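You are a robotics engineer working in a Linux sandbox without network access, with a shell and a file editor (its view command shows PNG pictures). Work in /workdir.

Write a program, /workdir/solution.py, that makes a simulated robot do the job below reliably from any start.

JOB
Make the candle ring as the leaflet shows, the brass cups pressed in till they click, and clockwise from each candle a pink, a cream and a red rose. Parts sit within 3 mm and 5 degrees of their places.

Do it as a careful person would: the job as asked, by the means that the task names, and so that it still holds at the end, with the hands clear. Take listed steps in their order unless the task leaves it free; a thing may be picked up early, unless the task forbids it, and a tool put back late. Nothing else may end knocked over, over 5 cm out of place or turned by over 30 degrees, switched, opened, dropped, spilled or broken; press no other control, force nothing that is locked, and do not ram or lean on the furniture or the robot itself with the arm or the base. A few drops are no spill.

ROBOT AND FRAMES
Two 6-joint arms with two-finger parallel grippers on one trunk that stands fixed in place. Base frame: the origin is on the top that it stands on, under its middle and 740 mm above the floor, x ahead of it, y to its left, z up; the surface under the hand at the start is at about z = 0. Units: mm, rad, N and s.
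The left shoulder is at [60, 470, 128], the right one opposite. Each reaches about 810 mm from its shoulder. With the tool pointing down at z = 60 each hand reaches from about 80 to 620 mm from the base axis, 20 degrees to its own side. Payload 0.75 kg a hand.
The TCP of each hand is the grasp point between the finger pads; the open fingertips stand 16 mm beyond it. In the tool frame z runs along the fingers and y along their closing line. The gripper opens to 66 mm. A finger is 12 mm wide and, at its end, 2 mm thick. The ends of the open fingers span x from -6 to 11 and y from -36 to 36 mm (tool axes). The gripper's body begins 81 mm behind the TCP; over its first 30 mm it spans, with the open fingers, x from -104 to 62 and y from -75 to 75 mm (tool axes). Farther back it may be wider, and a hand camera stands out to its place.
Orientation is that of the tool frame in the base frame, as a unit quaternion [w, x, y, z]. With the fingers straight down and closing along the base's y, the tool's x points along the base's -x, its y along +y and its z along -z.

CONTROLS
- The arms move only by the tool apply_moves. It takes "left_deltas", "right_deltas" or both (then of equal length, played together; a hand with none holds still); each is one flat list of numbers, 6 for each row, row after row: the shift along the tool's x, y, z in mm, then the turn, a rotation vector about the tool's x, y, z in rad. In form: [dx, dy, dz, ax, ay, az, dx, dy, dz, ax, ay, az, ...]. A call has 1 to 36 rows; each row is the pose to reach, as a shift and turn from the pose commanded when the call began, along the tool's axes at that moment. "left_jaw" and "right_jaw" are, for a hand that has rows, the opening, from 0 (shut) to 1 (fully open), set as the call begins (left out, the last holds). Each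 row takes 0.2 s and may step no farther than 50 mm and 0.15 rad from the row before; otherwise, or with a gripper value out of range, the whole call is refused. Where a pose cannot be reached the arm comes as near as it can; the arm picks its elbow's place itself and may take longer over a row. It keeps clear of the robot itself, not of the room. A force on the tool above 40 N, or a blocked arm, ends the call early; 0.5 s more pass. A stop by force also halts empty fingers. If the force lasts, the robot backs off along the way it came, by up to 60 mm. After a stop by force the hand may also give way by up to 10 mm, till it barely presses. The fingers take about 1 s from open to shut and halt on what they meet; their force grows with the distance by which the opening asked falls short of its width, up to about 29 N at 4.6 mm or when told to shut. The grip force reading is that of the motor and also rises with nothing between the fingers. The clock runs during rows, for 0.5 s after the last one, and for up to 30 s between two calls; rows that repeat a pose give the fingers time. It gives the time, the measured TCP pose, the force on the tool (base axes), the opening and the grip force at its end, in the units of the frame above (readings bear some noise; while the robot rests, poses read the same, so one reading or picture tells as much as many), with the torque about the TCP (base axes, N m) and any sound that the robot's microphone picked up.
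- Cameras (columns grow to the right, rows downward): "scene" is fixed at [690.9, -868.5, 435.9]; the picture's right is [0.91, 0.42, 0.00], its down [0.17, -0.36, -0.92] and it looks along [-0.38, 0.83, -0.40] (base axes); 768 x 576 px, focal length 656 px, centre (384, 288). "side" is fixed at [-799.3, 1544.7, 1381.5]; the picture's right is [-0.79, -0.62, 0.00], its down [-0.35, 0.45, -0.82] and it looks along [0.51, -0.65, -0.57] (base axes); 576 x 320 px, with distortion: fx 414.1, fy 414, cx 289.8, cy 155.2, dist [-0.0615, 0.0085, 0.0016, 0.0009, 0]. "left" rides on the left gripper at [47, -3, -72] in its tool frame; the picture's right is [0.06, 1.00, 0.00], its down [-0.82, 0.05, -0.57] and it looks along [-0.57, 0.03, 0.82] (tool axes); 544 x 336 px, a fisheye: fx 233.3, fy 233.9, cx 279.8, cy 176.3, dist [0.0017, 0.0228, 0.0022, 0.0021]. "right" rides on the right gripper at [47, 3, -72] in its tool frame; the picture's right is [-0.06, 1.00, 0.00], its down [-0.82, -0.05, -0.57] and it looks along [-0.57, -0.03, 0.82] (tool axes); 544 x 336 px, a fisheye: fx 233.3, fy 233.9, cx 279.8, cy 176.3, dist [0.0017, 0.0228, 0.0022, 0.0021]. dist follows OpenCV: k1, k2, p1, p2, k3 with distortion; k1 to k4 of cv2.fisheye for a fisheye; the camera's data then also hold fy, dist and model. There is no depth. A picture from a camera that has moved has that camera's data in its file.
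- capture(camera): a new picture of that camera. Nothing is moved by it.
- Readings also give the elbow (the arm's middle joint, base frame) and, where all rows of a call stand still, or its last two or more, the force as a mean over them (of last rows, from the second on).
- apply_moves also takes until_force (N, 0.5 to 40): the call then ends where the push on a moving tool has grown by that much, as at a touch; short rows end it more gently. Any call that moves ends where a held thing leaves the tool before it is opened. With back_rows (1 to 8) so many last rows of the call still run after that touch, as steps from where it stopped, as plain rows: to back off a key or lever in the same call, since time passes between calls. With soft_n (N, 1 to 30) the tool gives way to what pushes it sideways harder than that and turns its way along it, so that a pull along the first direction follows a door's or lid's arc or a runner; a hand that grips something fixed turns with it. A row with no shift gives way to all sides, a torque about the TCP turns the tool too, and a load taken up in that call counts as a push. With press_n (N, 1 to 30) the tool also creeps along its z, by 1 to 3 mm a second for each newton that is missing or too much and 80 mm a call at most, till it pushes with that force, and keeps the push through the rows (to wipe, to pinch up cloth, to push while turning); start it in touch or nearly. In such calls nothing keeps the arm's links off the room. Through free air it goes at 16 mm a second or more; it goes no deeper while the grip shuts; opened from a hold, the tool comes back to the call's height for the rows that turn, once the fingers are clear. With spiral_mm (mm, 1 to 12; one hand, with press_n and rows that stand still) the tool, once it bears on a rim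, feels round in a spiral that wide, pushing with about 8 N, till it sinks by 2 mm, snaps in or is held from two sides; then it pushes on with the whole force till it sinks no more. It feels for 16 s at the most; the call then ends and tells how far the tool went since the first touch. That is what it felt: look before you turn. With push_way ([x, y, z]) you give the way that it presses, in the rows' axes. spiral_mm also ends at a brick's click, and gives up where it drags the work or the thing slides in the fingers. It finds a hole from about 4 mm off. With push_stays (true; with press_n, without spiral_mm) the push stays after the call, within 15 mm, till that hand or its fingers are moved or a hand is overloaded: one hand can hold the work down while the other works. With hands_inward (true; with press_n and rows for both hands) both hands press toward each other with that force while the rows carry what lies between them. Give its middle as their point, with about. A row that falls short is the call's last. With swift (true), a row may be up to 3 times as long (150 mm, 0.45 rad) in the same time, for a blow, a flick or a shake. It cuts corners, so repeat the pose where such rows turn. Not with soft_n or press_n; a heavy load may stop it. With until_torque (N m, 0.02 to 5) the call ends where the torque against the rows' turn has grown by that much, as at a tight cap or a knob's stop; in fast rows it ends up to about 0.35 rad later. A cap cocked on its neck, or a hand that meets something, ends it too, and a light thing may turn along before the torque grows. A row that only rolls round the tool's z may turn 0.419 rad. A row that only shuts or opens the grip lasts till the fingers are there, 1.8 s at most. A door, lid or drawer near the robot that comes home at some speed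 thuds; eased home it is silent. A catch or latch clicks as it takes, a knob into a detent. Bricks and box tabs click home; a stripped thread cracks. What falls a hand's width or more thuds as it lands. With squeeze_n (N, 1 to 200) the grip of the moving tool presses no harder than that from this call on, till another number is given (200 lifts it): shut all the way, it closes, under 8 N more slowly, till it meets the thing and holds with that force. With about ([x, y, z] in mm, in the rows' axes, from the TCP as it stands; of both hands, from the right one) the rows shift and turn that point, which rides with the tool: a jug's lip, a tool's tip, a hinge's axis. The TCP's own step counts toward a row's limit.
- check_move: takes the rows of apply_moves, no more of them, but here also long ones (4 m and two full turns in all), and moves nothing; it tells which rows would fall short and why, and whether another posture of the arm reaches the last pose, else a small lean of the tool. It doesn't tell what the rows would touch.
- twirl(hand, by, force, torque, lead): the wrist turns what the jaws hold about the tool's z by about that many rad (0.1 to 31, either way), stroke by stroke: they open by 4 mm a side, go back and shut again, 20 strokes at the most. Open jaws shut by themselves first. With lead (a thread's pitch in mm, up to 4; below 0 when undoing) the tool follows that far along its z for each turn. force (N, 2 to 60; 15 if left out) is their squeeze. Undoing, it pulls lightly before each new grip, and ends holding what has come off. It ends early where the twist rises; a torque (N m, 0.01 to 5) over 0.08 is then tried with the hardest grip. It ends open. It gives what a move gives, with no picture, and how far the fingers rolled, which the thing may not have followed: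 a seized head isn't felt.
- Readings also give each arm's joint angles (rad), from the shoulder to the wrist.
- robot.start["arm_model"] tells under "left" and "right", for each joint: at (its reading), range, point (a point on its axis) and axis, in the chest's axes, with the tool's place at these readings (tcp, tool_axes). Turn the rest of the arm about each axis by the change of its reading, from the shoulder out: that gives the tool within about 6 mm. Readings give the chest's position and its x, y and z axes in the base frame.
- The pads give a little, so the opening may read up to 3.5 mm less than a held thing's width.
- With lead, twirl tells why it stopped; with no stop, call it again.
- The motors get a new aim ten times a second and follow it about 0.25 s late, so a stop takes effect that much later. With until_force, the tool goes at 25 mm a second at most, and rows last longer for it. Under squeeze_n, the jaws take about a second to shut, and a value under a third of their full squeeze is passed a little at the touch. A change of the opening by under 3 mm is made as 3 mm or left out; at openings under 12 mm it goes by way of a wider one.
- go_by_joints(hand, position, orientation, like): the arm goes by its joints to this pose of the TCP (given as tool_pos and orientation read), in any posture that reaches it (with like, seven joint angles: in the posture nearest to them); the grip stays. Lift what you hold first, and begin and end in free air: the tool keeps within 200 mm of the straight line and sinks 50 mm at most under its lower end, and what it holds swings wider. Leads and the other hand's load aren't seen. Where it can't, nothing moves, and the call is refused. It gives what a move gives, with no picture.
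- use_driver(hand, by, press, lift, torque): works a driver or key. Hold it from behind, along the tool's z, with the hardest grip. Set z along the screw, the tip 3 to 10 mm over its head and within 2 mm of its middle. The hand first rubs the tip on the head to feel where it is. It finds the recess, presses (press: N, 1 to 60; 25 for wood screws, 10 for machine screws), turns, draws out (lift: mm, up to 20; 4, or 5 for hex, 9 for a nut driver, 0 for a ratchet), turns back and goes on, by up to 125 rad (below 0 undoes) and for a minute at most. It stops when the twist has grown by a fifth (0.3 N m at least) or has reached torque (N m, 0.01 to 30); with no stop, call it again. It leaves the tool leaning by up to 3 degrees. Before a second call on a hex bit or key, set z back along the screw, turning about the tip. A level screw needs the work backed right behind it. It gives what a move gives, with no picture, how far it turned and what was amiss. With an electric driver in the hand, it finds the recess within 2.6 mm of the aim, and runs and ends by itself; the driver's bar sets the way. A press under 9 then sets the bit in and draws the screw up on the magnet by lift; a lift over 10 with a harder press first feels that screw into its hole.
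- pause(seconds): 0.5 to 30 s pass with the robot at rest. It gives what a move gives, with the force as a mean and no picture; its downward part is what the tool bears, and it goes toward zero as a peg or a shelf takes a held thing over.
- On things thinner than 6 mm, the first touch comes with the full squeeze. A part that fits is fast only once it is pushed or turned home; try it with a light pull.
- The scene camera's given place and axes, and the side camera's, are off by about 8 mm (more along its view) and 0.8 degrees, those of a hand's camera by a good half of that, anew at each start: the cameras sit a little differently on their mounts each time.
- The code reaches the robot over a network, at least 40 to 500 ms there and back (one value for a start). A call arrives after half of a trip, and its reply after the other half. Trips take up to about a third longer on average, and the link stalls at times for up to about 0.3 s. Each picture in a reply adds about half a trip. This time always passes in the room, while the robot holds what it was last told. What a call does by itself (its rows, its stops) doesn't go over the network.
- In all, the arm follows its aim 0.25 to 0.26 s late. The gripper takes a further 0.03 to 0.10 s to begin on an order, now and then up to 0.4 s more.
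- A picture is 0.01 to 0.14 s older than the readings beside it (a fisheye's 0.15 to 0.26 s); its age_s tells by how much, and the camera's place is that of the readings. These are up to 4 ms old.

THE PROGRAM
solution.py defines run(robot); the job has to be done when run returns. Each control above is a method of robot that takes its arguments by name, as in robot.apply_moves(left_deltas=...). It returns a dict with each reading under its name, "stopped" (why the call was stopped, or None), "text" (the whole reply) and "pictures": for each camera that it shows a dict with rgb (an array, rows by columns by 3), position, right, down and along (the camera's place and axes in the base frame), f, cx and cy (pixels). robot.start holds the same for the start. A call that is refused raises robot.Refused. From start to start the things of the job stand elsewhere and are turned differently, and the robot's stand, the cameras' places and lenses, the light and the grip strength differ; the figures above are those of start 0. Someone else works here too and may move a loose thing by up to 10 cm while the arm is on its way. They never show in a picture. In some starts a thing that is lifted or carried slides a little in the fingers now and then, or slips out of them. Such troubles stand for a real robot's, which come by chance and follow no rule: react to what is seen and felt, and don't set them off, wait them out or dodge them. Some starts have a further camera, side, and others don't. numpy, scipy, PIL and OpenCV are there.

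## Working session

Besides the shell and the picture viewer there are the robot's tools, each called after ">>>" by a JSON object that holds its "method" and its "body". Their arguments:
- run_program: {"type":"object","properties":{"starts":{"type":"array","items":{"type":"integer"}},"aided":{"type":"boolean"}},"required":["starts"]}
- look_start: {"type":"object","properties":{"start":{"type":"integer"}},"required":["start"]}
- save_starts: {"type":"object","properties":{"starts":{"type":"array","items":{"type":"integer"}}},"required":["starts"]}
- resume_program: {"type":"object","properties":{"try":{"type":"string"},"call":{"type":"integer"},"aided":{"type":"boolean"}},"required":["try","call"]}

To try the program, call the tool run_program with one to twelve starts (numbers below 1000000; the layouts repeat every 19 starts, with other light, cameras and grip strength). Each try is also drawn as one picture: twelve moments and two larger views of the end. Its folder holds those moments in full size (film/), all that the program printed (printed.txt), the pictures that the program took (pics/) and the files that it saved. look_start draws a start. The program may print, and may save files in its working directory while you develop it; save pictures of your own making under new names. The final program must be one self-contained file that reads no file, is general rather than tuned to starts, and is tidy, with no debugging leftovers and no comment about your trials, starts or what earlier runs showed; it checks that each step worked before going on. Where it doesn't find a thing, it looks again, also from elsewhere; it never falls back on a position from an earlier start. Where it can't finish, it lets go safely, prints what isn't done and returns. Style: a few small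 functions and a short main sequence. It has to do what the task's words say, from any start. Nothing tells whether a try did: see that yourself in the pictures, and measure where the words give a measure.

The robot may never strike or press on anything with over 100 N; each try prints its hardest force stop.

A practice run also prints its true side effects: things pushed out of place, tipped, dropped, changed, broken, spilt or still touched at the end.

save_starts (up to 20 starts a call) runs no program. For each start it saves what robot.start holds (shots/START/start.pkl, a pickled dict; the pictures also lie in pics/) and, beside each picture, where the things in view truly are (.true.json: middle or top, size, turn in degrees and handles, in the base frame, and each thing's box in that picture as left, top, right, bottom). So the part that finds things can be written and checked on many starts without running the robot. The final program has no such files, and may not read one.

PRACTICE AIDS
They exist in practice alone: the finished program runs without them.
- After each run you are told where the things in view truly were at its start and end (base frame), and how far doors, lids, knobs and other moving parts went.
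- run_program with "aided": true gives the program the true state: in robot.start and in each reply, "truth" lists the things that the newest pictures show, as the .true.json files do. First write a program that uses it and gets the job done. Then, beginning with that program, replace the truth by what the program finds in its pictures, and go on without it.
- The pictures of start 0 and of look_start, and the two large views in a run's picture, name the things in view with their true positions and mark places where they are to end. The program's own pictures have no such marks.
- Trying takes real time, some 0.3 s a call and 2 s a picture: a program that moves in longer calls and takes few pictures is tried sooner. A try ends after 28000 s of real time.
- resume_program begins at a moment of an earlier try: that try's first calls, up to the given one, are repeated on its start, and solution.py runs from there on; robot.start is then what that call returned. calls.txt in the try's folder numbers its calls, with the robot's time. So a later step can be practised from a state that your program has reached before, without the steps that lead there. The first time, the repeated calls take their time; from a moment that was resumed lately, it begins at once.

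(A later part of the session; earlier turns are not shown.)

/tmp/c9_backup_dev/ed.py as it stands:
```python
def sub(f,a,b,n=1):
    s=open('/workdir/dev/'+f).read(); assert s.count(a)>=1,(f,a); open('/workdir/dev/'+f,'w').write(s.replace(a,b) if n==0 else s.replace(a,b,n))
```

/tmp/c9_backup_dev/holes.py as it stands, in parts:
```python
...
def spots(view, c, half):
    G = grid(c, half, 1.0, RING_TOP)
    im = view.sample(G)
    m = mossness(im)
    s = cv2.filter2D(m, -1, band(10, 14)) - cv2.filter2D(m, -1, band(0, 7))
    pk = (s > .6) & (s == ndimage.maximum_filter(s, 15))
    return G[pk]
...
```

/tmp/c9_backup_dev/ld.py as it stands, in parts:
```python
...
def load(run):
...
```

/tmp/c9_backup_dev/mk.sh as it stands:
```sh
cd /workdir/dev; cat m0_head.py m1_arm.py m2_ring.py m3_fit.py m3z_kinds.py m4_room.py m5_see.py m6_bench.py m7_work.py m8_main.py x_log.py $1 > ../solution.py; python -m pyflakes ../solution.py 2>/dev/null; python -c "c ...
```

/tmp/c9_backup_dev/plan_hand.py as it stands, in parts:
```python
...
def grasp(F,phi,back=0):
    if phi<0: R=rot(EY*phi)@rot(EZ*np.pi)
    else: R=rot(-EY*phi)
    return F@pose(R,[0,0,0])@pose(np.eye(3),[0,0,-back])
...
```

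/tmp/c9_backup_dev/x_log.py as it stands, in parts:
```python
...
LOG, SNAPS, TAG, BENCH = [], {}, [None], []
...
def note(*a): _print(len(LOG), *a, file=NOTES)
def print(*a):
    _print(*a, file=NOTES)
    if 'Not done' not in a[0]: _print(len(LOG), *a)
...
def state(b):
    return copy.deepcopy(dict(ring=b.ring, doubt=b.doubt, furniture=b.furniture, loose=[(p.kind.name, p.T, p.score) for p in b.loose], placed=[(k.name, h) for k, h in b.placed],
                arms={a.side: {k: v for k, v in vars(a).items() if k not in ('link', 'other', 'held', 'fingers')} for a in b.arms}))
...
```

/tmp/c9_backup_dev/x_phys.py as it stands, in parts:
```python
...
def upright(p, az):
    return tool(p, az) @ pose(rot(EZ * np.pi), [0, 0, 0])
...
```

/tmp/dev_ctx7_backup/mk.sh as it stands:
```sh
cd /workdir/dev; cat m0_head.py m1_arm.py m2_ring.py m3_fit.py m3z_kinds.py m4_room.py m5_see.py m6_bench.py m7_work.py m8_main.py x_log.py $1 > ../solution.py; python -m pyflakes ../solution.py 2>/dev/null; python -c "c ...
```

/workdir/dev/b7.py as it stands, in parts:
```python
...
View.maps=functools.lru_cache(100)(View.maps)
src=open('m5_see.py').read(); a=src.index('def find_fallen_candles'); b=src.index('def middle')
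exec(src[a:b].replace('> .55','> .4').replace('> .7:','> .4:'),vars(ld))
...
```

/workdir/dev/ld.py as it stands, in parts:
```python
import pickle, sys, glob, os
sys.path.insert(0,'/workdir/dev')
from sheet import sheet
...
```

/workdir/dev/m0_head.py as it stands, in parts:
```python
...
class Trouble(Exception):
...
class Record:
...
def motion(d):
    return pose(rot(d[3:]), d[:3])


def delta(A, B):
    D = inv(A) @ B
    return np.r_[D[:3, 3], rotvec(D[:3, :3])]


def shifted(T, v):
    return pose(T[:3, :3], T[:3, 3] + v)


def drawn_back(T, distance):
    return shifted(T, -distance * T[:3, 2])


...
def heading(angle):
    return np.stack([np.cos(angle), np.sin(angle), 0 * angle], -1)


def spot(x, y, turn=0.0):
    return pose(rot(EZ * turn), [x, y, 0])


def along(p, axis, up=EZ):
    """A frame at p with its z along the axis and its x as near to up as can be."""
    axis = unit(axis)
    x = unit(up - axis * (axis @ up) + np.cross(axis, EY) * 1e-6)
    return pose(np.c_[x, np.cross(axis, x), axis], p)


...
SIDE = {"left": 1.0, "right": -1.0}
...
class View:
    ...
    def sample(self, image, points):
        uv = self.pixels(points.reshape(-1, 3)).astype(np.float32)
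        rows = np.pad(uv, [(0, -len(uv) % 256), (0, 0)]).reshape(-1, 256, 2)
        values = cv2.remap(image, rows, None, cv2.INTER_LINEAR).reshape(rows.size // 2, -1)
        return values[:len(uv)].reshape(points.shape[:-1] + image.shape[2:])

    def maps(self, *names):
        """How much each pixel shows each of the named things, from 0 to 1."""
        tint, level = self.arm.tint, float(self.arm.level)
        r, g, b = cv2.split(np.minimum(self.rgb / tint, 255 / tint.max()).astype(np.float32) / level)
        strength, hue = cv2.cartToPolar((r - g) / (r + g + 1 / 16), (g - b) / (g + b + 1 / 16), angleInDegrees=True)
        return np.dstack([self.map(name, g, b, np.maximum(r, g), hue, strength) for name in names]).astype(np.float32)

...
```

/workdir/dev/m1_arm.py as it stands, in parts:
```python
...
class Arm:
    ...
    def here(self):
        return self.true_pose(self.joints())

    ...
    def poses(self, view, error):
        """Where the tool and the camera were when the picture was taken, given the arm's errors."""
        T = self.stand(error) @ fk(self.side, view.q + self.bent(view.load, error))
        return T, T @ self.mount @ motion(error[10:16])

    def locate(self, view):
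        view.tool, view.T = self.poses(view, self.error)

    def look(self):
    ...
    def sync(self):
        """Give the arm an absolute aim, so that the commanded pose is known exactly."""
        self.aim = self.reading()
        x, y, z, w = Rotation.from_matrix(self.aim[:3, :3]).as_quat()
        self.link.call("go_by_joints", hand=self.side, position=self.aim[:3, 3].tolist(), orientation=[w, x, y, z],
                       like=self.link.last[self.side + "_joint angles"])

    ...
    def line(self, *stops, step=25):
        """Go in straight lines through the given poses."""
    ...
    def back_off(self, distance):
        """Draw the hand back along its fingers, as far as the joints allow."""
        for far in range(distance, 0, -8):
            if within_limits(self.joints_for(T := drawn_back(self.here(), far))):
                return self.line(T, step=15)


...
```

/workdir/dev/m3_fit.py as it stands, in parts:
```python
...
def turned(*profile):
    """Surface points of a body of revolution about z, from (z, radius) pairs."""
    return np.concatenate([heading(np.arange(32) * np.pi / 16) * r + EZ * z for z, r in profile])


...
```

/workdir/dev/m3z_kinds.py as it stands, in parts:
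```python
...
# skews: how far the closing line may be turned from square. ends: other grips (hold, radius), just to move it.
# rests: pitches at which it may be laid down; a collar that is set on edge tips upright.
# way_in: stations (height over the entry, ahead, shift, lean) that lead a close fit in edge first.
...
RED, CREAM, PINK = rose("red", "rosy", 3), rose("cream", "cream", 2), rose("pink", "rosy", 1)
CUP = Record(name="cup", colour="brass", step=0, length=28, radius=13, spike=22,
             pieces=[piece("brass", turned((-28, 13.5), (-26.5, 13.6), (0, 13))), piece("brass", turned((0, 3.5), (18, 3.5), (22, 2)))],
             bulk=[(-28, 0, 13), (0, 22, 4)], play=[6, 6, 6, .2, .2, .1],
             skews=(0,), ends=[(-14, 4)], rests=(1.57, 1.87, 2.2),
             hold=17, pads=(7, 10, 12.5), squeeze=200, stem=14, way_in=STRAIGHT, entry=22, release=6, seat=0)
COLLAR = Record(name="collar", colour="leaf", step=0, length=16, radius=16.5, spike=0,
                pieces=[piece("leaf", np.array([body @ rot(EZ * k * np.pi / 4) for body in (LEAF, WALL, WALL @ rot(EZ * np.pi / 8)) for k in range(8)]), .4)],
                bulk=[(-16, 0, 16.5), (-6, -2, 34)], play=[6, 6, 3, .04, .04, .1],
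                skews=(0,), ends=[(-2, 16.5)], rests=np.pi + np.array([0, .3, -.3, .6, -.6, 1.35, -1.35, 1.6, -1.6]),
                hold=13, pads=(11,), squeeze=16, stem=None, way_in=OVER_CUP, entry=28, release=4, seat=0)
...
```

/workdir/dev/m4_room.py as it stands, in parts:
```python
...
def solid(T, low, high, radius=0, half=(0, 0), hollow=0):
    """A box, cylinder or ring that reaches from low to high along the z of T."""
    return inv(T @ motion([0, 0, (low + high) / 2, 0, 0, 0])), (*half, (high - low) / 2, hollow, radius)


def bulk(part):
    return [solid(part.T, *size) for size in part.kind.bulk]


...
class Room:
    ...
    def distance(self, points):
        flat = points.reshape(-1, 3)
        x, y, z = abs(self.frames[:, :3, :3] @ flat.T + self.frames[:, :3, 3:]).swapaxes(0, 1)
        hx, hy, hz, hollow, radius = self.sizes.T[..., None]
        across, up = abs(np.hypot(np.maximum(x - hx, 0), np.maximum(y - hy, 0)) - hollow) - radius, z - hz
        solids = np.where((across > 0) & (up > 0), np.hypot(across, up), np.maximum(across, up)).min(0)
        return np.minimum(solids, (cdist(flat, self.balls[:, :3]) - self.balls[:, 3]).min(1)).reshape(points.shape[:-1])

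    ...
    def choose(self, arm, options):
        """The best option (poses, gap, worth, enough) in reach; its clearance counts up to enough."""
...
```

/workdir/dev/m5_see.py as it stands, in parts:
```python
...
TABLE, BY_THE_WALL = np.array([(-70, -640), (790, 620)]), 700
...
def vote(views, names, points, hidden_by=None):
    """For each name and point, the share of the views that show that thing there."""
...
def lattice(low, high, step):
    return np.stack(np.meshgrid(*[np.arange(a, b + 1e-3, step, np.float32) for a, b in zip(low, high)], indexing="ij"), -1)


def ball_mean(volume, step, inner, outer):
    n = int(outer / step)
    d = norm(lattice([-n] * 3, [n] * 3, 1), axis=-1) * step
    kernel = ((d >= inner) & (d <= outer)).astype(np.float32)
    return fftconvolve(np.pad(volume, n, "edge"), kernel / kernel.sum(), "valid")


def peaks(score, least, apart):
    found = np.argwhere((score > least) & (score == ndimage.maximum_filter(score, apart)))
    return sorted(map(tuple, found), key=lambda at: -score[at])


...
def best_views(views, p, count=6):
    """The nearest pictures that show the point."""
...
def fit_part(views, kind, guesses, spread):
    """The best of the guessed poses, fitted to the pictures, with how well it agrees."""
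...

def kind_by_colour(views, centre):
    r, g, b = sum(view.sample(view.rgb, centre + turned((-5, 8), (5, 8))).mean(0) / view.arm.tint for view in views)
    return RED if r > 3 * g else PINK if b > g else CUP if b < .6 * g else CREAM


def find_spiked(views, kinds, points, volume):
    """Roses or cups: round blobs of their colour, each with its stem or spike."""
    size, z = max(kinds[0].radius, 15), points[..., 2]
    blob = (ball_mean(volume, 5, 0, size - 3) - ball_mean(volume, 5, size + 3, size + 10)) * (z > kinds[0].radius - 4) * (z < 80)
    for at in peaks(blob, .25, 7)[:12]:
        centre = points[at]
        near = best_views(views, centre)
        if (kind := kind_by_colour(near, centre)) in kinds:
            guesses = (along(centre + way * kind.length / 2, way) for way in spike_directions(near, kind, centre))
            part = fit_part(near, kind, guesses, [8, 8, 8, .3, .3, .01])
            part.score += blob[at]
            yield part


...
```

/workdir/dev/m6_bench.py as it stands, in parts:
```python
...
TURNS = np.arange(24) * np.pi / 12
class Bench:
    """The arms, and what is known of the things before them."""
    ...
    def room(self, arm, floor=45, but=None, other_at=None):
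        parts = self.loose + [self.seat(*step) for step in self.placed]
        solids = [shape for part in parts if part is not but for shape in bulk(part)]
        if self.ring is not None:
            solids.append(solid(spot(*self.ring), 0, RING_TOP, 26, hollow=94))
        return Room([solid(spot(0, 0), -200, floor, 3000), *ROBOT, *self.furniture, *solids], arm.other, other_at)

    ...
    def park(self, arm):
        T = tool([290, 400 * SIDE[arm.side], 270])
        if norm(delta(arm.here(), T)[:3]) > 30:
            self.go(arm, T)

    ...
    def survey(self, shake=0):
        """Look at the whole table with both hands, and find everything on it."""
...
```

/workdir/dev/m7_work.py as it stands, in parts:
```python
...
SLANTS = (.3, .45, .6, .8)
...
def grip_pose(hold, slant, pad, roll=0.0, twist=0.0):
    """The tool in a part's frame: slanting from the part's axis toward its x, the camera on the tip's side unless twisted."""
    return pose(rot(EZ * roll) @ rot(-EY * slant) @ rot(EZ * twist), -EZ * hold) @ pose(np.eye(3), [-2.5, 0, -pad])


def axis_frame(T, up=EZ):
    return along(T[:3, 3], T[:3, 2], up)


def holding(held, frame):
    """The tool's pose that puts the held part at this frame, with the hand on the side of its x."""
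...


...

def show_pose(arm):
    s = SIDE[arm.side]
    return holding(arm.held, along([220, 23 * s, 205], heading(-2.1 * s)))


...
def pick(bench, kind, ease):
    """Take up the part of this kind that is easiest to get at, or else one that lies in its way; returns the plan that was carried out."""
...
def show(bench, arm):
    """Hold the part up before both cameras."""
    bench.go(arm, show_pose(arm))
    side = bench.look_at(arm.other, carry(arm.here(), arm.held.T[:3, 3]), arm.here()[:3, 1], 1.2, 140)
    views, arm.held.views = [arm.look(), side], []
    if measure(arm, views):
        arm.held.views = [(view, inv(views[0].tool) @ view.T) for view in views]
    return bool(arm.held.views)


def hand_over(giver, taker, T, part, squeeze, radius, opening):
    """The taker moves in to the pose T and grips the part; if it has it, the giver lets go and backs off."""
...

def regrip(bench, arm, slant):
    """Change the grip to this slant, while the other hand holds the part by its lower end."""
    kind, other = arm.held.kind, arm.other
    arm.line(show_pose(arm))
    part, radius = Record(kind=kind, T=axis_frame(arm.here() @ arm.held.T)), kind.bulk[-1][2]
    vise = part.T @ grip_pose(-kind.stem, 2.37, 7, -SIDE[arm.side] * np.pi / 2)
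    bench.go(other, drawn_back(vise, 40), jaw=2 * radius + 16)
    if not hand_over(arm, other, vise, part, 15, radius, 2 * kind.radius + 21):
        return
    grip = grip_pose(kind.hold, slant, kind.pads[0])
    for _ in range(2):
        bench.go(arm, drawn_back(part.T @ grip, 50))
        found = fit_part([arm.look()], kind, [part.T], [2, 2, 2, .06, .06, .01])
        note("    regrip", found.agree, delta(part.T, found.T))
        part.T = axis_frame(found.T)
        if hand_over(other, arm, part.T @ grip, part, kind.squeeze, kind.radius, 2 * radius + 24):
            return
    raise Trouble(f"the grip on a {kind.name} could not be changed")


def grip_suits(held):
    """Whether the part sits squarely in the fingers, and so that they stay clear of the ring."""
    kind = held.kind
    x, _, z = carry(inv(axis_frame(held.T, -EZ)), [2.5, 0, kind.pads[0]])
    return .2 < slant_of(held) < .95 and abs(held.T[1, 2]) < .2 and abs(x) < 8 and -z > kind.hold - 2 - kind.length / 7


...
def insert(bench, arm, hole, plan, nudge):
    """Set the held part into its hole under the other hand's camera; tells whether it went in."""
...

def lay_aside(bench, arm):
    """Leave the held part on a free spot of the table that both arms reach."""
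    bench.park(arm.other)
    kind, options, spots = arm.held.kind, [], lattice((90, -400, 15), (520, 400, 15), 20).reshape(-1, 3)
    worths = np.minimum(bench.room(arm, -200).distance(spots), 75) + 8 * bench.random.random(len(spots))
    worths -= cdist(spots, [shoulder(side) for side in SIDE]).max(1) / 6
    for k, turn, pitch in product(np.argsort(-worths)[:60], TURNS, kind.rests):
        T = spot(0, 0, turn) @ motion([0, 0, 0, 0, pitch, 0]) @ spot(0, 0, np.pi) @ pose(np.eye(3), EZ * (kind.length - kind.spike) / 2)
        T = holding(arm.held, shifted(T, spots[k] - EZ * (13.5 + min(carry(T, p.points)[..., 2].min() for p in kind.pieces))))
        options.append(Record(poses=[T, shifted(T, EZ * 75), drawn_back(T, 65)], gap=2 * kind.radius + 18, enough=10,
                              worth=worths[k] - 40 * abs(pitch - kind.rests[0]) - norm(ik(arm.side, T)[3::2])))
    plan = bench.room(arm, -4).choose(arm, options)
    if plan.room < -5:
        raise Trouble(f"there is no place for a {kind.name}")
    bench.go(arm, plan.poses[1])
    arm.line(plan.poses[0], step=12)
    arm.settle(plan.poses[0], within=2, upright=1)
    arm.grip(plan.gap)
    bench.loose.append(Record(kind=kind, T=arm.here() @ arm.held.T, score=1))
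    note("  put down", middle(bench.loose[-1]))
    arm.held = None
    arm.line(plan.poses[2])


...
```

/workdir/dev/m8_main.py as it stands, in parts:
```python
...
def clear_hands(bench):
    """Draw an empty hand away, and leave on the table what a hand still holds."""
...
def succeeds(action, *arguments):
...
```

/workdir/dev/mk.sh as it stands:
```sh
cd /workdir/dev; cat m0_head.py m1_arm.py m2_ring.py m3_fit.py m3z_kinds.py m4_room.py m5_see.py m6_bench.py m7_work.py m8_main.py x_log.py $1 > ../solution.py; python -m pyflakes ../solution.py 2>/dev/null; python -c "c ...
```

```bash
cd /workdir/dev; mkdir -p old/c11a; cp m*.py old/c11a/; cat > /tmp/p.py <<'E'
import sys; sys.path.insert(0,'/workdir/dev')
from ed import sub
sub('m5_see.py','''def kind_by_colour(views, centre):
    r, g, b = sum(view.sample(view.rgb, centre + turned((-5, 8), (5, 8))).mean(0) / view.arm.tint for view in views)
''','''def kind_by_colour(views, colour, centre):
    """What a blob is; pictures in which its colour is hidden count less."""
    body = centre + turned((-5, 8), (5, 8))
    r, g, b = sum(view.sample(view.rgb, body).mean(0) / view.arm.tint * view.sample(view.maps(colour), body).mean() for view in views)
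''')
sub('m5_see.py','kind_by_colour(near, centre)','kind_by_colour(near, kinds[0].colour, centre)')
sub('m7_work.py','''def show_pose(arm):
    s = SIDE[arm.side]
    return holding(arm.held, along([220, 23 * s, 205], heading(-2.1 * s)))
''','''def showing(arm):
    """The frame at which this arm holds a part up."""
    return along([220, 23 * SIDE[arm.side], 205], heading(-2.1 * SIDE[arm.side]))
''')
sub('m7_work.py','bench.go(arm, show_pose(arm))','bench.go(arm, holding(arm.held, showing(arm)))')
sub('m7_work.py','arm.line(show_pose(arm))','arm.line(holding(arm.held, showing(arm)))')
s=open('/workdir/dev/m7_work.py').read()
a,b=s.index('def regrip('),s.index('def grip_suits(')
s=s[:a]+'''def take_over(bench, arm, part, slant, opening):
    """Grip a part at this slant that the other hand holds up by its lower end."""
    kind, grip = part.kind, grip_pose(part.kind.hold, slant, part.kind.pads[0])
    for _ in range(2):
        bench.go(arm, drawn_back(axis_frame(part.T) @ grip, 50), jaw=2 * kind.radius + 21)
        found = fit_part([arm.look()], kind, [part.T], [2, 2, 2, .06, .06, .01])
        note("    regrip", found.agree, delta(part.T, found.T))
        part.T = found.T
        if hand_over(arm.other, arm, axis_frame(part.T) @ grip, part, kind.squeeze, kind.radius, opening):
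            return
    raise Trouble(f"the grip on a {kind.name} could not be changed")


def regrip(bench, arm, slant):
    """Change the grip to this slant, while the other hand holds the part by its lower end."""
    kind, other = arm.held.kind, arm.other
    arm.line(holding(arm.held, showing(arm)))
    part, radius = Record(kind=kind, T=axis_frame(arm.here() @ arm.held.T)), kind.bulk[-1][2]
    vise = part.T @ grip_pose(-kind.stem, 2.37, 7, -SIDE[arm.side] * np.pi / 2)
    bench.go(other, drawn_back(vise, 40), jaw=2 * radius + 16)
    if hand_over(arm, other, vise, part, 15, radius, 2 * kind.radius + 21):
        take_over(bench, arm, part, slant, 2 * radius + 24)


def turn_over(bench, arm):
    """Pass a collar that was taken up upside down to the other hand, and return that one."""
    bench.go(arm, holding(arm.held, showing(arm.other) @ spot(0, 0, SIDE[arm.side] * np.pi / 2)))
    take_over(bench, arm.other, Record(kind=COLLAR, T=arm.here() @ arm.held.T), .6, 56)
    return arm.other


'''+s[b:]
s=s.replace('''    lay_aside(bench, arm)
    return False''','''    lay_aside(bench, turn_over(bench, arm) if grasp.part.kind is COLLAR and grasp.aside else arm)
    return False''')
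open('/workdir/dev/m7_work.py','w').write(s)
sub('m3z_kinds.py','rests=np.pi + np.array([0, .3, -.3, .6, -.6, 1.35, -1.35, 1.6, -1.6])','rests=np.pi + np.array([0, .3, -.3, .6, -.6, np.pi])')
sub('m3z_kinds.py','# rests: pitches at which it may be laid down; a collar that is set on edge tips upright.','# rests: pitches at which it may be laid down, the best first.')
E
python /tmp/p.py; cat > e15.py <<'E'
from ld import *
import ld,time,functools; ld.note=lambda *a:None
def old(views, centre):
    r, g, b = sum(view.sample(view.rgb, centre + turned((-5, 8), (5, 8))).mean(0) / view.arm.tint for view in views)
    return RED if r > 3 * g else PINK if b > g else CUP if b < .6 * g else CREAM
def go(tag,views):
    points = lattice((*TABLE[0], -10), (*TABLE[1], 100), 5); z=points[...,2]; out=[]; cnt={}
    for kinds,volume in zip(([CUP], [RED, PINK], [CREAM]),vote(views,['brass','rosy','cream'],points)):
        size=max(kinds[0].radius,15)
        blob = (ball_mean(volume, 5, 0, size - 3) - ball_mean(volume, 5, size + 3, size + 10)) * (z > kinds[0].radius - 4) * (z < 80)
        for at in peaks(blob,.25,7)[:12]:
            c=points[at]; near=best_views(views,c); a,b=old(near,c),kind_by_colour(near,kinds[0].colour,c)
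            if b in kinds: cnt[b.name[:4]]=cnt.get(b.name[:4],0)+1
            if a is not b: out.append(f'{kinds[0].colour}{c.astype(int)} {blob[at]:.2f} {a.name[:3]}->{b.name[:3]}')
    print(tag,cnt,*out,sep=' | ',flush=True)
for r in sys.argv[1:]:
    D=load(r); ns=sorted(D['snaps'])
    go(r,[v for i,v in D['V'].items() if i<ns[0]][-40:])
    if '031_start56' in r:
        for n in (509,709,831,953,1220): go(n,[v for i,v in D['V'].items() if i<n][-40:])
    del D
E
ls ../runs | grep -E "^0(2[4-9]|3)" | while read r; do [ -f ../runs/$r/log.pkl ] && echo $r; done | tr '\n' ' '
```

```text
024_start10 024_start11 024_start14 024_start16 024_start17 024_start3 024_start5 024_start9 025_start19 025_start20 025_start22 025_start27 025_start28 025_start30 025_start31 025_start35 025_start36 025_start37 026_start19 026_start20 026_start22 026_start27 026_start28 026_start30 026_start31 026_start35 026_start36 026_start37 030_start55 030_start56 030_start57 030_start58 030_start59 030_start60 030_start61 030_start62 030_start63 030_start64 031_start55 031_start56 031_start59 031_start60 031_start65 031_start66 031_start67 031_start68 031_start69 031_start70 
```

```bash
cd /workdir/dev; nproc; export OMP_NUM_THREADS=1; (ls ../runs | grep -E "^0(24|26|30|31)" | while read r; do [ -f ../runs/$r/log.pkl ] && echo $r; done) | xargs -n 4 -P 3 python e15.py 2>&1 | cut -c1-300
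```

```text
2
Traceback (most recent call last):
  File "/workdir/dev/e15.py", line 18, in <module>
    go(r,[v for i,v in D['V'].items() if i<ns[0]][-40:])
                                           ~~^^^
IndexError: list index out of range
Traceback (most recent call last):
  File "/workdir/dev/e15.py", line 18, in <module>
    go(r,[v for i,v in D['V'].items() if i<ns[0]][-40:])
                                           ~~^^^
IndexError: list index out of range
Traceback (most recent call last):
  File "/workdir/dev/e15.py", line 18, in <module>
    go(r,[v for i,v in D['V'].items() if i<ns[0]][-40:])
                                           ~~^^^
IndexError: list index out of range
024_start10 | {'cup': 3, 'red ': 3, 'pink': 6, 'crea': 3} | brass[790  55  75] 0.30 pin->cre
024_start17 | {'cup': 4, 'red ': 3, 'pink': 3, 'crea': 4} | brass[ 515 -165   45] 0.26 cre->cup
024_start11 | {'cup': 3, 'red ': 3, 'pink': 6, 'crea': 2} | rosy[490 295  35] 0.40 pin->red
024_start3 | {'cup': 3, 'pink': 3, 'red ': 3, 'crea': 3} | rosy[420 300  30] 0.42 pin->red
030_start57 | {'cup': 4, 'red ': 3, 'pink': 6, 'crea': 3} | brass[ 530 -130   15] 0.36 cre->cup | brass[ 180 -370   50] 0.26 cre->cup
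024_start14 | {'cup': 3, 'pink': 7, 'red ': 1, 'crea': 3} | brass[ 530 -110   35] 0.28 cre->cup
024_start5 | {'cup': 3, 'pink': 6, 'red ': 2, 'crea': 4} | rosy[470 235  35] 0.32 pin->red
030_start58 | {'cup': 3, 'red ': 3, 'pink': 7, 'crea': 3} | brass[ 575 -220   10] 0.34 cre->cup | brass[ 165 -180   30] 0.29 cre->cup | brass[ 575 -100   10] 0.27 cre->cup
024_start9 | {'cup': 3, 'pink': 6, 'red ': 3, 'crea': 3}
024_start16 | {'cup': 3, 'pink': 8, 'red ': 1, 'crea': 1} | brass[790 135  30] 0.34 pin->cre | brass[ 225 -230   10] 0.33 cre->cup | brass[755 140  55] 0.30 pin->cre
030_start59 | {'cup': 5, 'pink': 8, 'red ': 3, 'crea': 3} | brass[ 620 -230   55] 0.37 cre->cup | brass[ 670 -185   10] 0.30 cre->cup | brass[ 690 -205   10] 0.27 cre->cup
031_start55 | {'cup': 3, 'red ': 3, 'pink': 4, 'crea': 4} | brass[ 515 -165   35] 0.36 cre->cup
030_start61 | {'cup': 3, 'red ': 3, 'pink': 5, 'crea': 3}
030_start60 | {'cup': 3, 'pink': 3, 'red ': 3, 'crea': 4} | rosy[  0 165  40] 0.46 pin->red
031_start56 | {'cup': 2, 'pink': 5, 'red ': 3, 'crea': 2}
030_start62 | {'cup': 4, 'pink': 6, 'red ': 3, 'crea': 3} | brass[ 540 -265   10] 0.32 cre->cup | brass[ 520 -255   40] 0.25 cre->cup
031_start65 | {'cup': 3, 'pink': 8, 'red ': 3, 'crea': 3}
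509 | {'cup': 3, 'pink': 5, 'red ': 3, 'crea': 3} | brass[ 560 -115   15] 0.40 cre->cup
709 | {'cup': 3, 'pink': 5, 'red ': 3, 'crea': 4} | brass[ 560 -115   15] 0.40 cre->cup
031_start66 | {'cup': 3, 'red ': 3, 'pink': 6, 'crea': 4}
831 | {'cup': 3, 'pink': 7, 'red ': 3, 'crea': 3} | brass[ 560 -120   15] 0.41 cre->cup
030_start63 | {'cup': 3, 'pink': 6, 'red ': 3, 'crea': 3} | rosy[265 185  70] 0.46 pin->red
953 | {'cup': 3, 'pink': 5, 'red ': 3, 'crea': 4} | brass[ 560 -120   15] 0.42 cre->cup | cream[  10 -550   55] 0.31 pin->cre
031_start67 | {'cup': 3, 'pink': 3, 'red ': 4, 'crea': 2} | brass[ 445 -445   10] 0.33 cre->cup | brass[ 505 -155   10] 0.28 cre->cup | brass[790  65  75] 0.28 pin->cre | rosy[120 345  75] 0.28 pin->red
030_start64 | {'cup': 3, 'pink': 6, 'red ': 2, 'crea': 3} | rosy[450 400  30] 0.41 pin->red | rosy[505 215  30] 0.31 pin->red
1220 | {'cup': 3, 'pink': 5, 'red ': 3, 'crea': 3} | brass[ 580 -185   10] 0.38 cre->cup
031_start69 | {'cup': 4, 'red ': 3, 'pink': 8, 'crea': 3} | brass[ 570 -170   20] 0.29 cre->cup | brass[ 155 -355   75] 0.28 cre->cup
031_start68 | {'cup': 4, 'red ': 3, 'pink': 5, 'crea': 2} | brass[ 275 -560   30] 0.56 cre->cup | brass[ 565 -280   50] 0.31 cre->cup | rosy[490 295  20] 0.35 pin->red | rosy[250 395  20] 0.33 pin->red | rosy[375 345  20] 0.28 pin->red
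031_start59 | {'cup': 4, 'pink': 7, 'red ': 3, 'crea': 3} | brass[ 620 -230   55] 0.37 cre->cup | brass[ 665 -185   10] 0.31 cre->cup | rosy[ 65 220  20] 0.36 pin->red
031_start70 | {'cup': 4, 'pink': 6, 'red ': 3, 'crea': 3} | brass[ 525 -335   50] 0.25 cre->cup
031_start60 | {'cup': 3, 'pink': 3, 'red ': 3, 'crea': 4} | rosy[  0 165  40] 0.46 pin->red
```

```bash
cd /workdir/dev; python - <<'E'
s=open('e15.py').read()
s=s.replace("""    D=load(r); ns=sorted(D['snaps'])
""","""    D=load(r); ns=sorted(D['snaps'])
    if not ns: continue
    for v in D['V'].values():
        if v.i<ns[0]: v.arm.error=D['snaps'][ns[0]]['arms'][v.arm.side]['error']; v.arm.locate(v)
""").replace("if '031_start56' in r","if 0")
open('e15.py','w').write(s)
E
export OMP_NUM_THREADS=1; (ls ../runs | grep -E "^0(24|26|30|31)" | while read r; do [ -f ../runs/$r/log.pkl ] && echo $r; done) | xargs -n 4 -P 2 python e15.py 2>&1 | cut -c1-300
```

```text
024_start17 | {'cup': 4, 'red ': 3, 'pink': 6, 'crea': 4} | brass[ 440 -385   60] 0.28 cre->cup
024_start10 | {'cup': 3, 'pink': 6, 'red ': 4, 'crea': 3} | brass[790  80  65] 0.30 pin->cre | brass[770  85  75] 0.30 pin->cre | rosy[140 360  75] 0.44 pin->red
024_start3 | {'cup': 3, 'pink': 6, 'red ': 4, 'crea': 4} | rosy[425 330  75] 0.25 pin->red
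024_start11 | {'cup': 4, 'red ': 3, 'pink': 6, 'crea': 3} | brass[ 265 -525   75] 0.27 cre->cup
024_start14 | {'cup': 3, 'red ': 3, 'pink': 6, 'crea': 3}
024_start5 | {'cup': 3, 'red ': 3, 'pink': 6, 'crea': 3}
024_start9 | {'cup': 3, 'red ': 3, 'pink': 6, 'crea': 3}
024_start16 | {'cup': 5, 'red ': 4, 'pink': 5, 'crea': 4} | brass[285 145  75] 0.35 cre->cup | brass[790  95  55] 0.30 pin->cup | brass[770 100  70] 0.30 pin->cre
030_start57 | {'cup': 3, 'red ': 3, 'pink': 7, 'crea': 3}
030_start55 | {'cup': 4, 'red ': 3, 'pink': 6, 'crea': 4} | brass[790  70  70] 0.33 pin->cre | brass[ 440 -380   55] 0.28 cre->cup
030_start56 | {'cup': 3, 'pink': 6, 'red ': 3, 'crea': 3}
030_start58 | {'cup': 3, 'pink': 6, 'red ': 3, 'crea': 3}
030_start59 | {'cup': 4, 'red ': 3, 'pink': 7, 'crea': 3} | brass[ 625 -205   50] 0.34 cre->cup
030_start61 | {'cup': 3, 'red ': 3, 'pink': 7, 'crea': 3}
030_start60 | {'cup': 4, 'pink': 5, 'red ': 3, 'crea': 4} | brass[ 220 -400   75] 0.26 cre->cup
030_start62 | {'cup': 3, 'red ': 3, 'pink': 7, 'crea': 3}
031_start55 | {'cup': 4, 'red ': 3, 'pink': 6, 'crea': 4} | brass[790  70  70] 0.32 pin->cre | brass[ 440 -380   60] 0.28 cre->cup
030_start63 | {'cup': 3, 'red ': 3, 'pink': 7, 'crea': 3}
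031_start56 | {'cup': 3, 'pink': 7, 'red ': 3, 'crea': 3}
030_start64 | {'cup': 3, 'red ': 3, 'pink': 6, 'crea': 3}
031_start59 | {'cup': 4, 'red ': 3, 'pink': 8, 'crea': 3} | brass[ 625 -205   50] 0.34 cre->cup
031_start65 | {'cup': 3, 'pink': 7, 'red ': 3, 'crea': 3}
031_start60 | {'cup': 4, 'pink': 6, 'red ': 3, 'crea': 4} | brass[ 220 -400   75] 0.27 cre->cup
031_start66 | {'cup': 3, 'pink': 7, 'red ': 3, 'crea': 4}
031_start69 | {'cup': 4, 'red ': 3, 'pink': 8, 'crea': 3} | brass[ 150 -345   75] 0.27 cre->cup
031_start67 | {'cup': 3, 'pink': 6, 'red ': 4, 'crea': 3} | brass[790  85  60] 0.32 pin->cre | rosy[140 360  75] 0.37 pin->red
031_start70 | {'cup': 3, 'pink': 7, 'red ': 3, 'crea': 4}
031_start68 | {'cup': 5, 'pink': 6, 'red ': 3, 'crea': 3} | brass[ 265 -530   75] 0.28 cre->cup | brass[ 570 -260   60] 0.25 cre->cup
```

```bash
cd /workdir/dev; cat > x_flip.py <<'E'

def _run(robot):
    bench = Bench(robot); rng = np.random.default_rng(int(robot.start['pictures']['left']['rgb'].sum()))
    for arm in bench.arms: arm.sync()
    bench.survey()
    ease = {arm: {s: -10 * abs(s - .6) for s in SLANTS} for arm in bench.arms}
    for _ in range(3):
        try:
            TAG[0] = 'flip'; plan = pick(bench, COLLAR, ease); arm = plan.arm
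            opts = []; spots = lattice((120, -400, 75), (520, 100, 75), 30).reshape(-1, 3)
            free = bench.room(arm, -200).distance(spots * [1, 1, .15])
            for p in rng.permutation(spots[free > 70])[:25]:
                for turn, pitch in product(TURNS, (np.pi + 1.9, np.pi - 1.9)):
                    T = holding(arm.held, shifted(spot(0, 0, turn) @ motion([0, 0, 0, 0, pitch, 0]) @ spot(0, 0, np.pi), p))
                    opts.append(Record(poses=[T], gap=50, enough=10, worth=0))
            best = bench.room(arm, 0, other_at=()).choose(arm, opts)
            if best.room <= 0: raise Trouble('no flip place')
            bench.go(arm, best.poses[0]); p = (arm.here() @ arm.held.T)[:3, 3]; note('DROP', 'flip', p)
            arm.held = None; arm.grip(60); arm.back_off(50); bench.park(arm)
            bench.furniture.append(solid(spot(*p[:2]), 0, 20, 60))
        except Trouble as t:
            print('Trouble', t); succeeds(clear_hands, bench)
    def turn_all():
        clear_hands(bench); bench.survey(1)
        for _ in range(3):
            up = [p for p in bench.loose if p.kind is COLLAR and p.T[2, 2] < 0]
            if len(up) == sum(p.kind is COLLAR for p in bench.loose): break
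            for p in up: bench.loose.remove(p); bench.furniture += bulk(p)
            SNAPS[len(LOG)] = state(bench); note('== turn 0 t=')
            plan = pick(bench, COLLAR, ease); note('   grip', plan.arm.held.T[:3, 2:].T)
            lay_aside(bench, turn_over(bench, plan.arm))
    any(succeeds(turn_all) for _ in range(3))
    clear_hands(bench)
E
sh mk.sh x_flip.py
```

```text
(no output)
```

>>> {"method": "run_program", "body": {"starts": [57,59,60,61,62,68]}}

```text
start 57: the program ran to its end; ended at 588 s after 311 calls; force stops 0; side effects: none; picture: runs/032_start57/film.png
truly, at the start (base frame, mm): moss ring middle [355.0, -5.0, 18.0], turned -90.0 degrees; leaf collar middle [138.0, -146.0, 8.0], turned -147.0 degrees; candle middle [405.0, -202.0, 61.0], turned -93.0 degrees; leaf collar middle [180.0, -266.0, 8.0], turned 177.0 degrees; candle middle [401.0, -270.0, 61.0], turned -93.0 degrees; leaf collar middle [368.0, -453.0, 8.0], turned 136.0 degrees; candle middle [397.0, -338.0, 61.0], turned -93.0 degrees; rose head middle [151.0, 22.0, 22.0], turned -173.0 degrees; rose head middle [382.0, 452.0, 21.0], turned 74.0 degrees; rose head middle [430.0, 193.0, 47.0], turned -39.0 degrees; rose head middle [103.0, 130.0, 22.0], turned -104.0 degrees; rose head middle [352.0, 474.0, 21.0], turned -66.0 degrees; rose head middle [337.0, 338.0, 47.0], turned -95.0 degrees; rose head middle [449.0, 353.0, 22.0], turned 35.0 degrees; rose head middle [334.0, 192.0, 47.0], turned 47.0 degrees; rose head middle [131.0, 273.0, 22.0], turned 78.0 degrees
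truly, at the end (base frame, mm): moss ring middle [355.0, -5.0, 18.0], turned -90.0 degrees; leaf collar middle [150.0, -120.0, 8.0], turned -85.0 degrees; candle middle [405.0, -202.0, 61.0], turned -93.0 degrees; leaf collar middle [90.0, -59.0, 8.0], turned -59.0 degrees; candle middle [401.0, -270.0, 61.0], turned -93.0 degrees; leaf collar middle [350.0, 2.0, 8.0], turned 150.0 degrees; candle middle [397.0, -338.0, 61.0], turned -93.0 degrees; rose head middle [151.0, 22.0, 22.0], turned -173.0 degrees; rose head middle [382.0, 452.0, 21.0], turned 74.0 degrees; rose head middle [430.0, 193.0, 47.0], turned -39.0 degrees; rose head middle [103.0, 130.0, 22.0], turned -104.0 degrees; rose head middle [352.0, 474.0, 21.0], turned -66.0 degrees; rose head middle [337.0, 338.0, 47.0], turned -95.0 degrees; rose head middle [449.0, 353.0, 22.0], turned 35.0 degrees; rose head middle [334.0, 192.0, 47.0], turned 47.0 degrees; rose head middle [131.0, 273.0, 22.0], turned 78.0 degrees
138 Trouble no flip place
160 Trouble no flip place
180 Trouble no flip place
placed 0

start 59: the program ran to its end; ended at 547 s after 312 calls; force stops 0; side effects: none; picture: runs/032_start59/film.png
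truly, at the start (base frame, mm): moss ring middle [390.0, 0.0, 18.0], turned -90.0 degrees; leaf collar middle [204.0, -202.0, 8.0], turned -104.0 degrees; candle middle [415.0, -217.0, 61.0], turned -88.0 degrees; leaf collar middle [202.0, -70.0, 8.0], turned -93.0 degrees; candle middle [417.0, -285.0, 61.0], turned -88.0 degrees; leaf collar middle [302.0, -442.0, 8.0], turned 175.0 degrees; candle middle [419.0, -353.0, 61.0], turned -88.0 degrees; rose head middle [100.0, 70.0, 22.0], turned -76.0 degrees; rose head middle [253.0, 376.0, 27.0], turned -148.0 degrees; rose head middle [494.0, 312.0, 22.0], turned -92.0 degrees; rose head middle [65.0, 241.0, 22.0], turned -70.0 degrees; rose head middle [485.0, 192.0, 22.0], turned 161.0 degrees; rose head middle [199.0, 325.0, 22.0], turned 176.0 degrees; rose head middle [480.0, 426.0, 22.0], turned 23.0 degrees; rose head middle [334.0, 192.0, 47.0], turned 47.0 degrees; rose head middle [370.0, 428.0, 22.0], turned 35.0 degrees
truly, at the end (base frame, mm): moss ring middle [390.0, 0.0, 18.0], turned -90.0 degrees; leaf collar middle [88.0, -99.0, 8.0], turned 139.0 degrees; candle middle [415.0, -217.0, 61.0], turned -88.0 degrees; leaf collar middle [170.0, -3.0, 8.0], turned -68.0 degrees; candle middle [417.0, -285.0, 61.0], turned -88.0 degrees; leaf collar middle [302.0, -442.0, 8.0], turned 175.0 degrees; candle middle [419.0, -353.0, 61.0], turned -88.0 degrees; rose head middle [100.0, 70.0, 22.0], turned -76.0 degrees; rose head middle [253.0, 376.0, 27.0], turned -148.0 degrees; rose head middle [494.0, 312.0, 22.0], turned -92.0 degrees; rose head middle [65.0, 241.0, 22.0], turned -70.0 degrees; rose head middle [485.0, 192.0, 22.0], turned 161.0 degrees; rose head middle [199.0, 325.0, 22.0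], turned 176.0 degrees; rose head middle [480.0, 426.0, 22.0], turned 23.0 degrees; rose head middle [334.0, 192.0, 47.0], turned 47.0 degrees; rose head middle [370.0, 428.0, 22.0], turned 35.0 degrees
138 Trouble no flip place
157 Trouble no flip place
181 Trouble no flip place
placed 0

start 60: the program ran to its end; ended at 624 s after 319 calls; force stops 0; side effects: none; picture: runs/032_start60/film.png
truly, at the start (base frame, mm): moss ring middle [315.0, -49.0, 18.0], turned -92.0 degrees; leaf collar middle [100.0, -230.0, 8.0], turned -43.0 degrees; candle middle [379.0, -257.0, 61.0], turned -90.0 degrees; leaf collar middle [370.0, -507.0, 8.0], turned 151.0 degrees; candle middle [379.0, -325.0, 61.0], turned -90.0 degrees; leaf collar middle [225.0, -509.0, 8.0], turned -171.0 degrees; candle middle [379.0, -393.0, 61.0], turned -90.0 degrees; rose head middle [118.0, 85.0, 22.0], turned -145.0 degrees; rose head middle [212.0, 290.0, 47.0], turned -19.0 degrees; rose head middle [106.0, -93.0, 22.0], turned -177.0 degrees; rose head middle [0.0, 156.0, 22.0], turned 154.0 degrees; rose head middle [111.0, 338.0, 22.0], turned 93.0 degrees; rose head middle [443.0, 144.0, 22.0], turned -5.0 degrees; rose head middle [410.0, 305.0, 26.0], turned 91.0 degrees; rose head middle [288.0, 395.0, 22.0], turned 151.0 degrees; rose head middle [210.0, 215.0, 47.0], turned 118.0 degrees
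truly, at the end (base frame, mm): moss ring middle [315.0, -49.0, 18.0], turned -92.0 degrees; leaf collar middle [110.0, -3.0, 8.0], turned -168.0 degrees; candle middle [379.0, -257.0, 61.0], turned -90.0 degrees; leaf collar middle [370.0, -507.0, 8.0], turned 151.0 degrees; candle middle [379.0, -325.0, 61.0], turned -90.0 degrees; leaf collar middle [130.0, -220.0, 8.0], turned 38.0 degrees; candle middle [379.0, -393.0, 61.0], turned -90.0 degrees; rose head middle [118.0, 85.0, 22.0], turned -145.0 degrees; rose head middle [212.0, 290.0, 47.0], turned -19.0 degrees; rose head middle [106.0, -93.0, 22.0], turned -177.0 degrees; rose head middle [0.0, 156.0, 22.0], turned 154.0 degrees; rose head middle [111.0, 338.0, 22.0], turned 93.0 degrees; rose head middle [443.0, 144.0, 22.0], turned -5.0 degrees; rose head middle [410.0, 305.0, 26.0], turned 91.0 degrees; rose head middle [288.0, 395.0, 22.0], turned 151.0 degrees; rose head middle [210.0, 215.0, 47.0], turned 118.0 degrees
140 Trouble no flip place
164 Trouble no flip place
185 Trouble no flip place
placed 0

start 61: the program ran to its end; ended at 562 s after 313 calls; force stops 0; side effects: none; picture: runs/032_start61/film.png
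truly, at the start (base frame, mm): moss ring middle [355.0, -5.0, 18.0], turned -90.0 degrees; leaf collar middle [181.0, -195.0, 8.0], turned -90.0 degrees; candle middle [429.0, -207.0, 61.0], turned -90.0 degrees; leaf collar middle [309.0, -431.0, 8.0], turned 90.0 degrees; candle middle [429.0, -275.0, 61.0], turned -90.0 degrees; leaf collar middle [577.0, -308.0, 8.0], turned -100.0 degrees; candle middle [429.0, -343.0, 61.0], turned -90.0 degrees; rose head middle [315.0, 461.0, 22.0], turned -117.0 degrees; rose head middle [497.0, 332.0, 22.0], turned -84.0 degrees; rose head middle [495.0, 193.0, 22.0], turned -101.0 degrees; rose head middle [424.0, 462.0, 22.0], turned 132.0 degrees; rose head middle [476.0, 258.0, 22.0], turned 143.0 degrees; rose head middle [74.0, 265.0, 22.0], turned 13.0 degrees; rose head middle [154.0, 55.0, 22.0], turned 61.0 degrees; rose head middle [372.0, 159.0, 29.0], turned 21.0 degrees; rose head middle [205.0, 223.0, 25.0], turned -89.0 degrees
truly, at the end (base frame, mm): moss ring middle [355.0, -5.0, 18.0], turned -90.0 degrees; leaf collar middle [191.0, -159.0, 8.0], turned -3.0 degrees; candle middle [429.0, -207.0, 61.0], turned -90.0 degrees; leaf collar middle [152.0, -61.0, 8.0], turned 99.0 degrees; candle middle [429.0, -275.0, 61.0], turned -90.0 degrees; leaf collar middle [577.0, -308.0, 8.0], turned -100.0 degrees; candle middle [429.0, -343.0, 61.0], turned -90.0 degrees; rose head middle [315.0, 461.0, 22.0], turned -117.0 degrees; rose head middle [497.0, 332.0, 22.0], turned -84.0 degrees; rose head middle [495.0, 193.0, 22.0], turned -101.0 degrees; rose head middle [424.0, 462.0, 22.0], turned 132.0 degrees; rose head middle [476.0, 258.0, 22.0], turned 143.0 degrees; rose head middle [74.0, 265.0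, 22.0], turned 13.0 degrees; rose head middle [154.0, 55.0, 22.0], turned 61.0 degrees; rose head middle [372.0, 159.0, 29.0], turned 21.0 degrees; rose head middle [205.0, 223.0, 25.0], turned -89.0 degrees
139 Trouble no flip place
158 Trouble no flip place
178 Trouble no flip place
placed 0

start 62: the program ran to its end; ended at 561 s after 308 calls; force stops 0; side effects: none; picture: runs/032_start62/film.png
truly, at the start (base frame, mm): moss ring middle [369.0, -33.0, 18.0], turned -89.0 degrees; leaf collar middle [175.0, -14.0, 8.0], turned -94.0 degrees; candle middle [429.0, -207.0, 61.0], turned -90.0 degrees; leaf collar middle [160.0, -229.0, 8.0], turned -54.0 degrees; candle middle [429.0, -275.0, 61.0], turned -90.0 degrees; leaf collar middle [45.0, -306.0, 8.0], turned -72.0 degrees; candle middle [429.0, -343.0, 61.0], turned -90.0 degrees; rose head middle [337.0, 265.0, 47.0], turned -90.0 degrees; rose head middle [310.0, 447.0, 22.0], turned -129.0 degrees; rose head middle [401.0, 407.0, 22.0], turned 170.0 degrees; rose head middle [93.0, 119.0, 22.0], turned 72.0 degrees; rose head middle [192.0, 174.0, 22.0], turned -16.0 degrees; rose head middle [492.0, 392.0, 22.0], turned -162.0 degrees; rose head middle [446.0, 217.0, 27.0], turned 111.0 degrees; rose head middle [488.0, 153.0, 22.0], turned 20.0 degrees; rose head middle [119.0, 287.0, 22.0], turned 122.0 degrees
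truly, at the end (base frame, mm): moss ring middle [369.0, -33.0, 18.0], turned -89.0 degrees; leaf collar middle [188.0, -21.0, 8.0], turned -91.0 degrees; candle middle [429.0, -207.0, 61.0], turned -90.0 degrees; leaf collar middle [108.0, 39.0, 8.0], turned 1.0 degrees; candle middle [429.0, -275.0, 61.0], turned -90.0 degrees; leaf collar middle [147.0, -121.0, 8.0], turned 153.0 degrees; candle middle [429.0, -343.0, 61.0], turned -90.0 degrees; rose head middle [337.0, 265.0, 47.0], turned -90.0 degrees; rose head middle [310.0, 447.0, 22.0], turned -129.0 degrees; rose head middle [401.0, 407.0, 22.0], turned 170.0 degrees; rose head middle [93.0, 119.0, 22.0], turned 72.0 degrees; rose head middle [192.0, 174.0, 22.0], turned -16.0 degrees; rose head middle [492.0, 392.0, 22.0], turned -162.0 degrees; rose head middle [446.0, 217.0, 27.0], turned 111.0 degrees; rose head middle [488.0, 153.0, 22.0], turned 20.0 degrees; rose head middle [119.0, 287.0, 22.0], turned 122.0 degrees
139 Trouble no flip place
158 Trouble no flip place
177 Trouble no flip place
placed 0

start 68: the program ran to its end; ended at 580 s after 315 calls; force stops 0; side effects: none; picture: runs/032_start68/film.png
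truly, at the start (base frame, mm): moss ring middle [355.0, -55.0, 18.0], turned -90.0 degrees; leaf collar middle [167.0, -171.0, 8.0], turned 101.0 degrees; candle middle [391.0, -275.0, 61.0], turned -107.0 degrees; leaf collar middle [415.0, -540.0, 8.0], turned -98.0 degrees; candle middle [370.0, -340.0, 61.0], turned -107.0 degrees; leaf collar middle [142.0, -332.0, 8.0], turned 155.0 degrees; candle middle [350.0, -405.0, 61.0], turned -107.0 degrees; rose head middle [495.0, 343.0, 22.0], turned 19.0 degrees; rose head middle [224.0, 290.0, 27.0], turned -74.0 degrees; rose head middle [459.0, 55.0, 15.0], turned 53.0 degrees; rose head middle [286.0, 407.0, 22.0], turned -127.0 degrees; rose head middle [461.0, 242.0, 22.0], turned 179.0 degrees; rose head middle [228.0, 110.0, 15.0], turned 31.0 degrees; rose head middle [394.0, 392.0, 22.0], turned -18.0 degrees; rose head middle [334.0, 142.0, 47.0], turned 47.0 degrees; rose head middle [120.0, 69.0, 22.0], turned 152.0 degrees
truly, at the end (base frame, mm): moss ring middle [355.0, -55.0, 18.0], turned -90.0 degrees; leaf collar middle [171.0, -4.0, 8.0], turned -113.0 degrees; candle middle [391.0, -275.0, 61.0], turned -107.0 degrees; leaf collar middle [90.0, -164.0, 8.0], turned -53.0 degrees; candle middle [370.0, -340.0, 61.0], turned -107.0 degrees; leaf collar middle [142.0, -332.0, 8.0], turned 155.0 degrees; candle middle [350.0, -405.0, 61.0], turned -107.0 degrees; rose head middle [495.0, 343.0, 22.0], turned 19.0 degrees; rose head middle [224.0, 290.0, 27.0], turned -74.0 degrees; rose head middle [459.0, 55.0, 15.0], turned 53.0 degrees; rose head middle [286.0, 407.0, 22.0], turned -127.0 degrees; rose head middle [461.0, 242.0, 22.0], turned 179.0 degrees; rose head middle [228.0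, 110.0, 15.0], turned 31.0 degrees; rose head middle [394.0, 392.0, 22.0], turned -18.0 degrees; rose head middle [334.0, 142.0, 47.0], turned 47.0 degrees; rose head middle [120.0, 69.0, 22.0], turned 152.0 degrees
138 Trouble no flip place
161 Trouble no flip place
181 Trouble no flip place
placed 0
```

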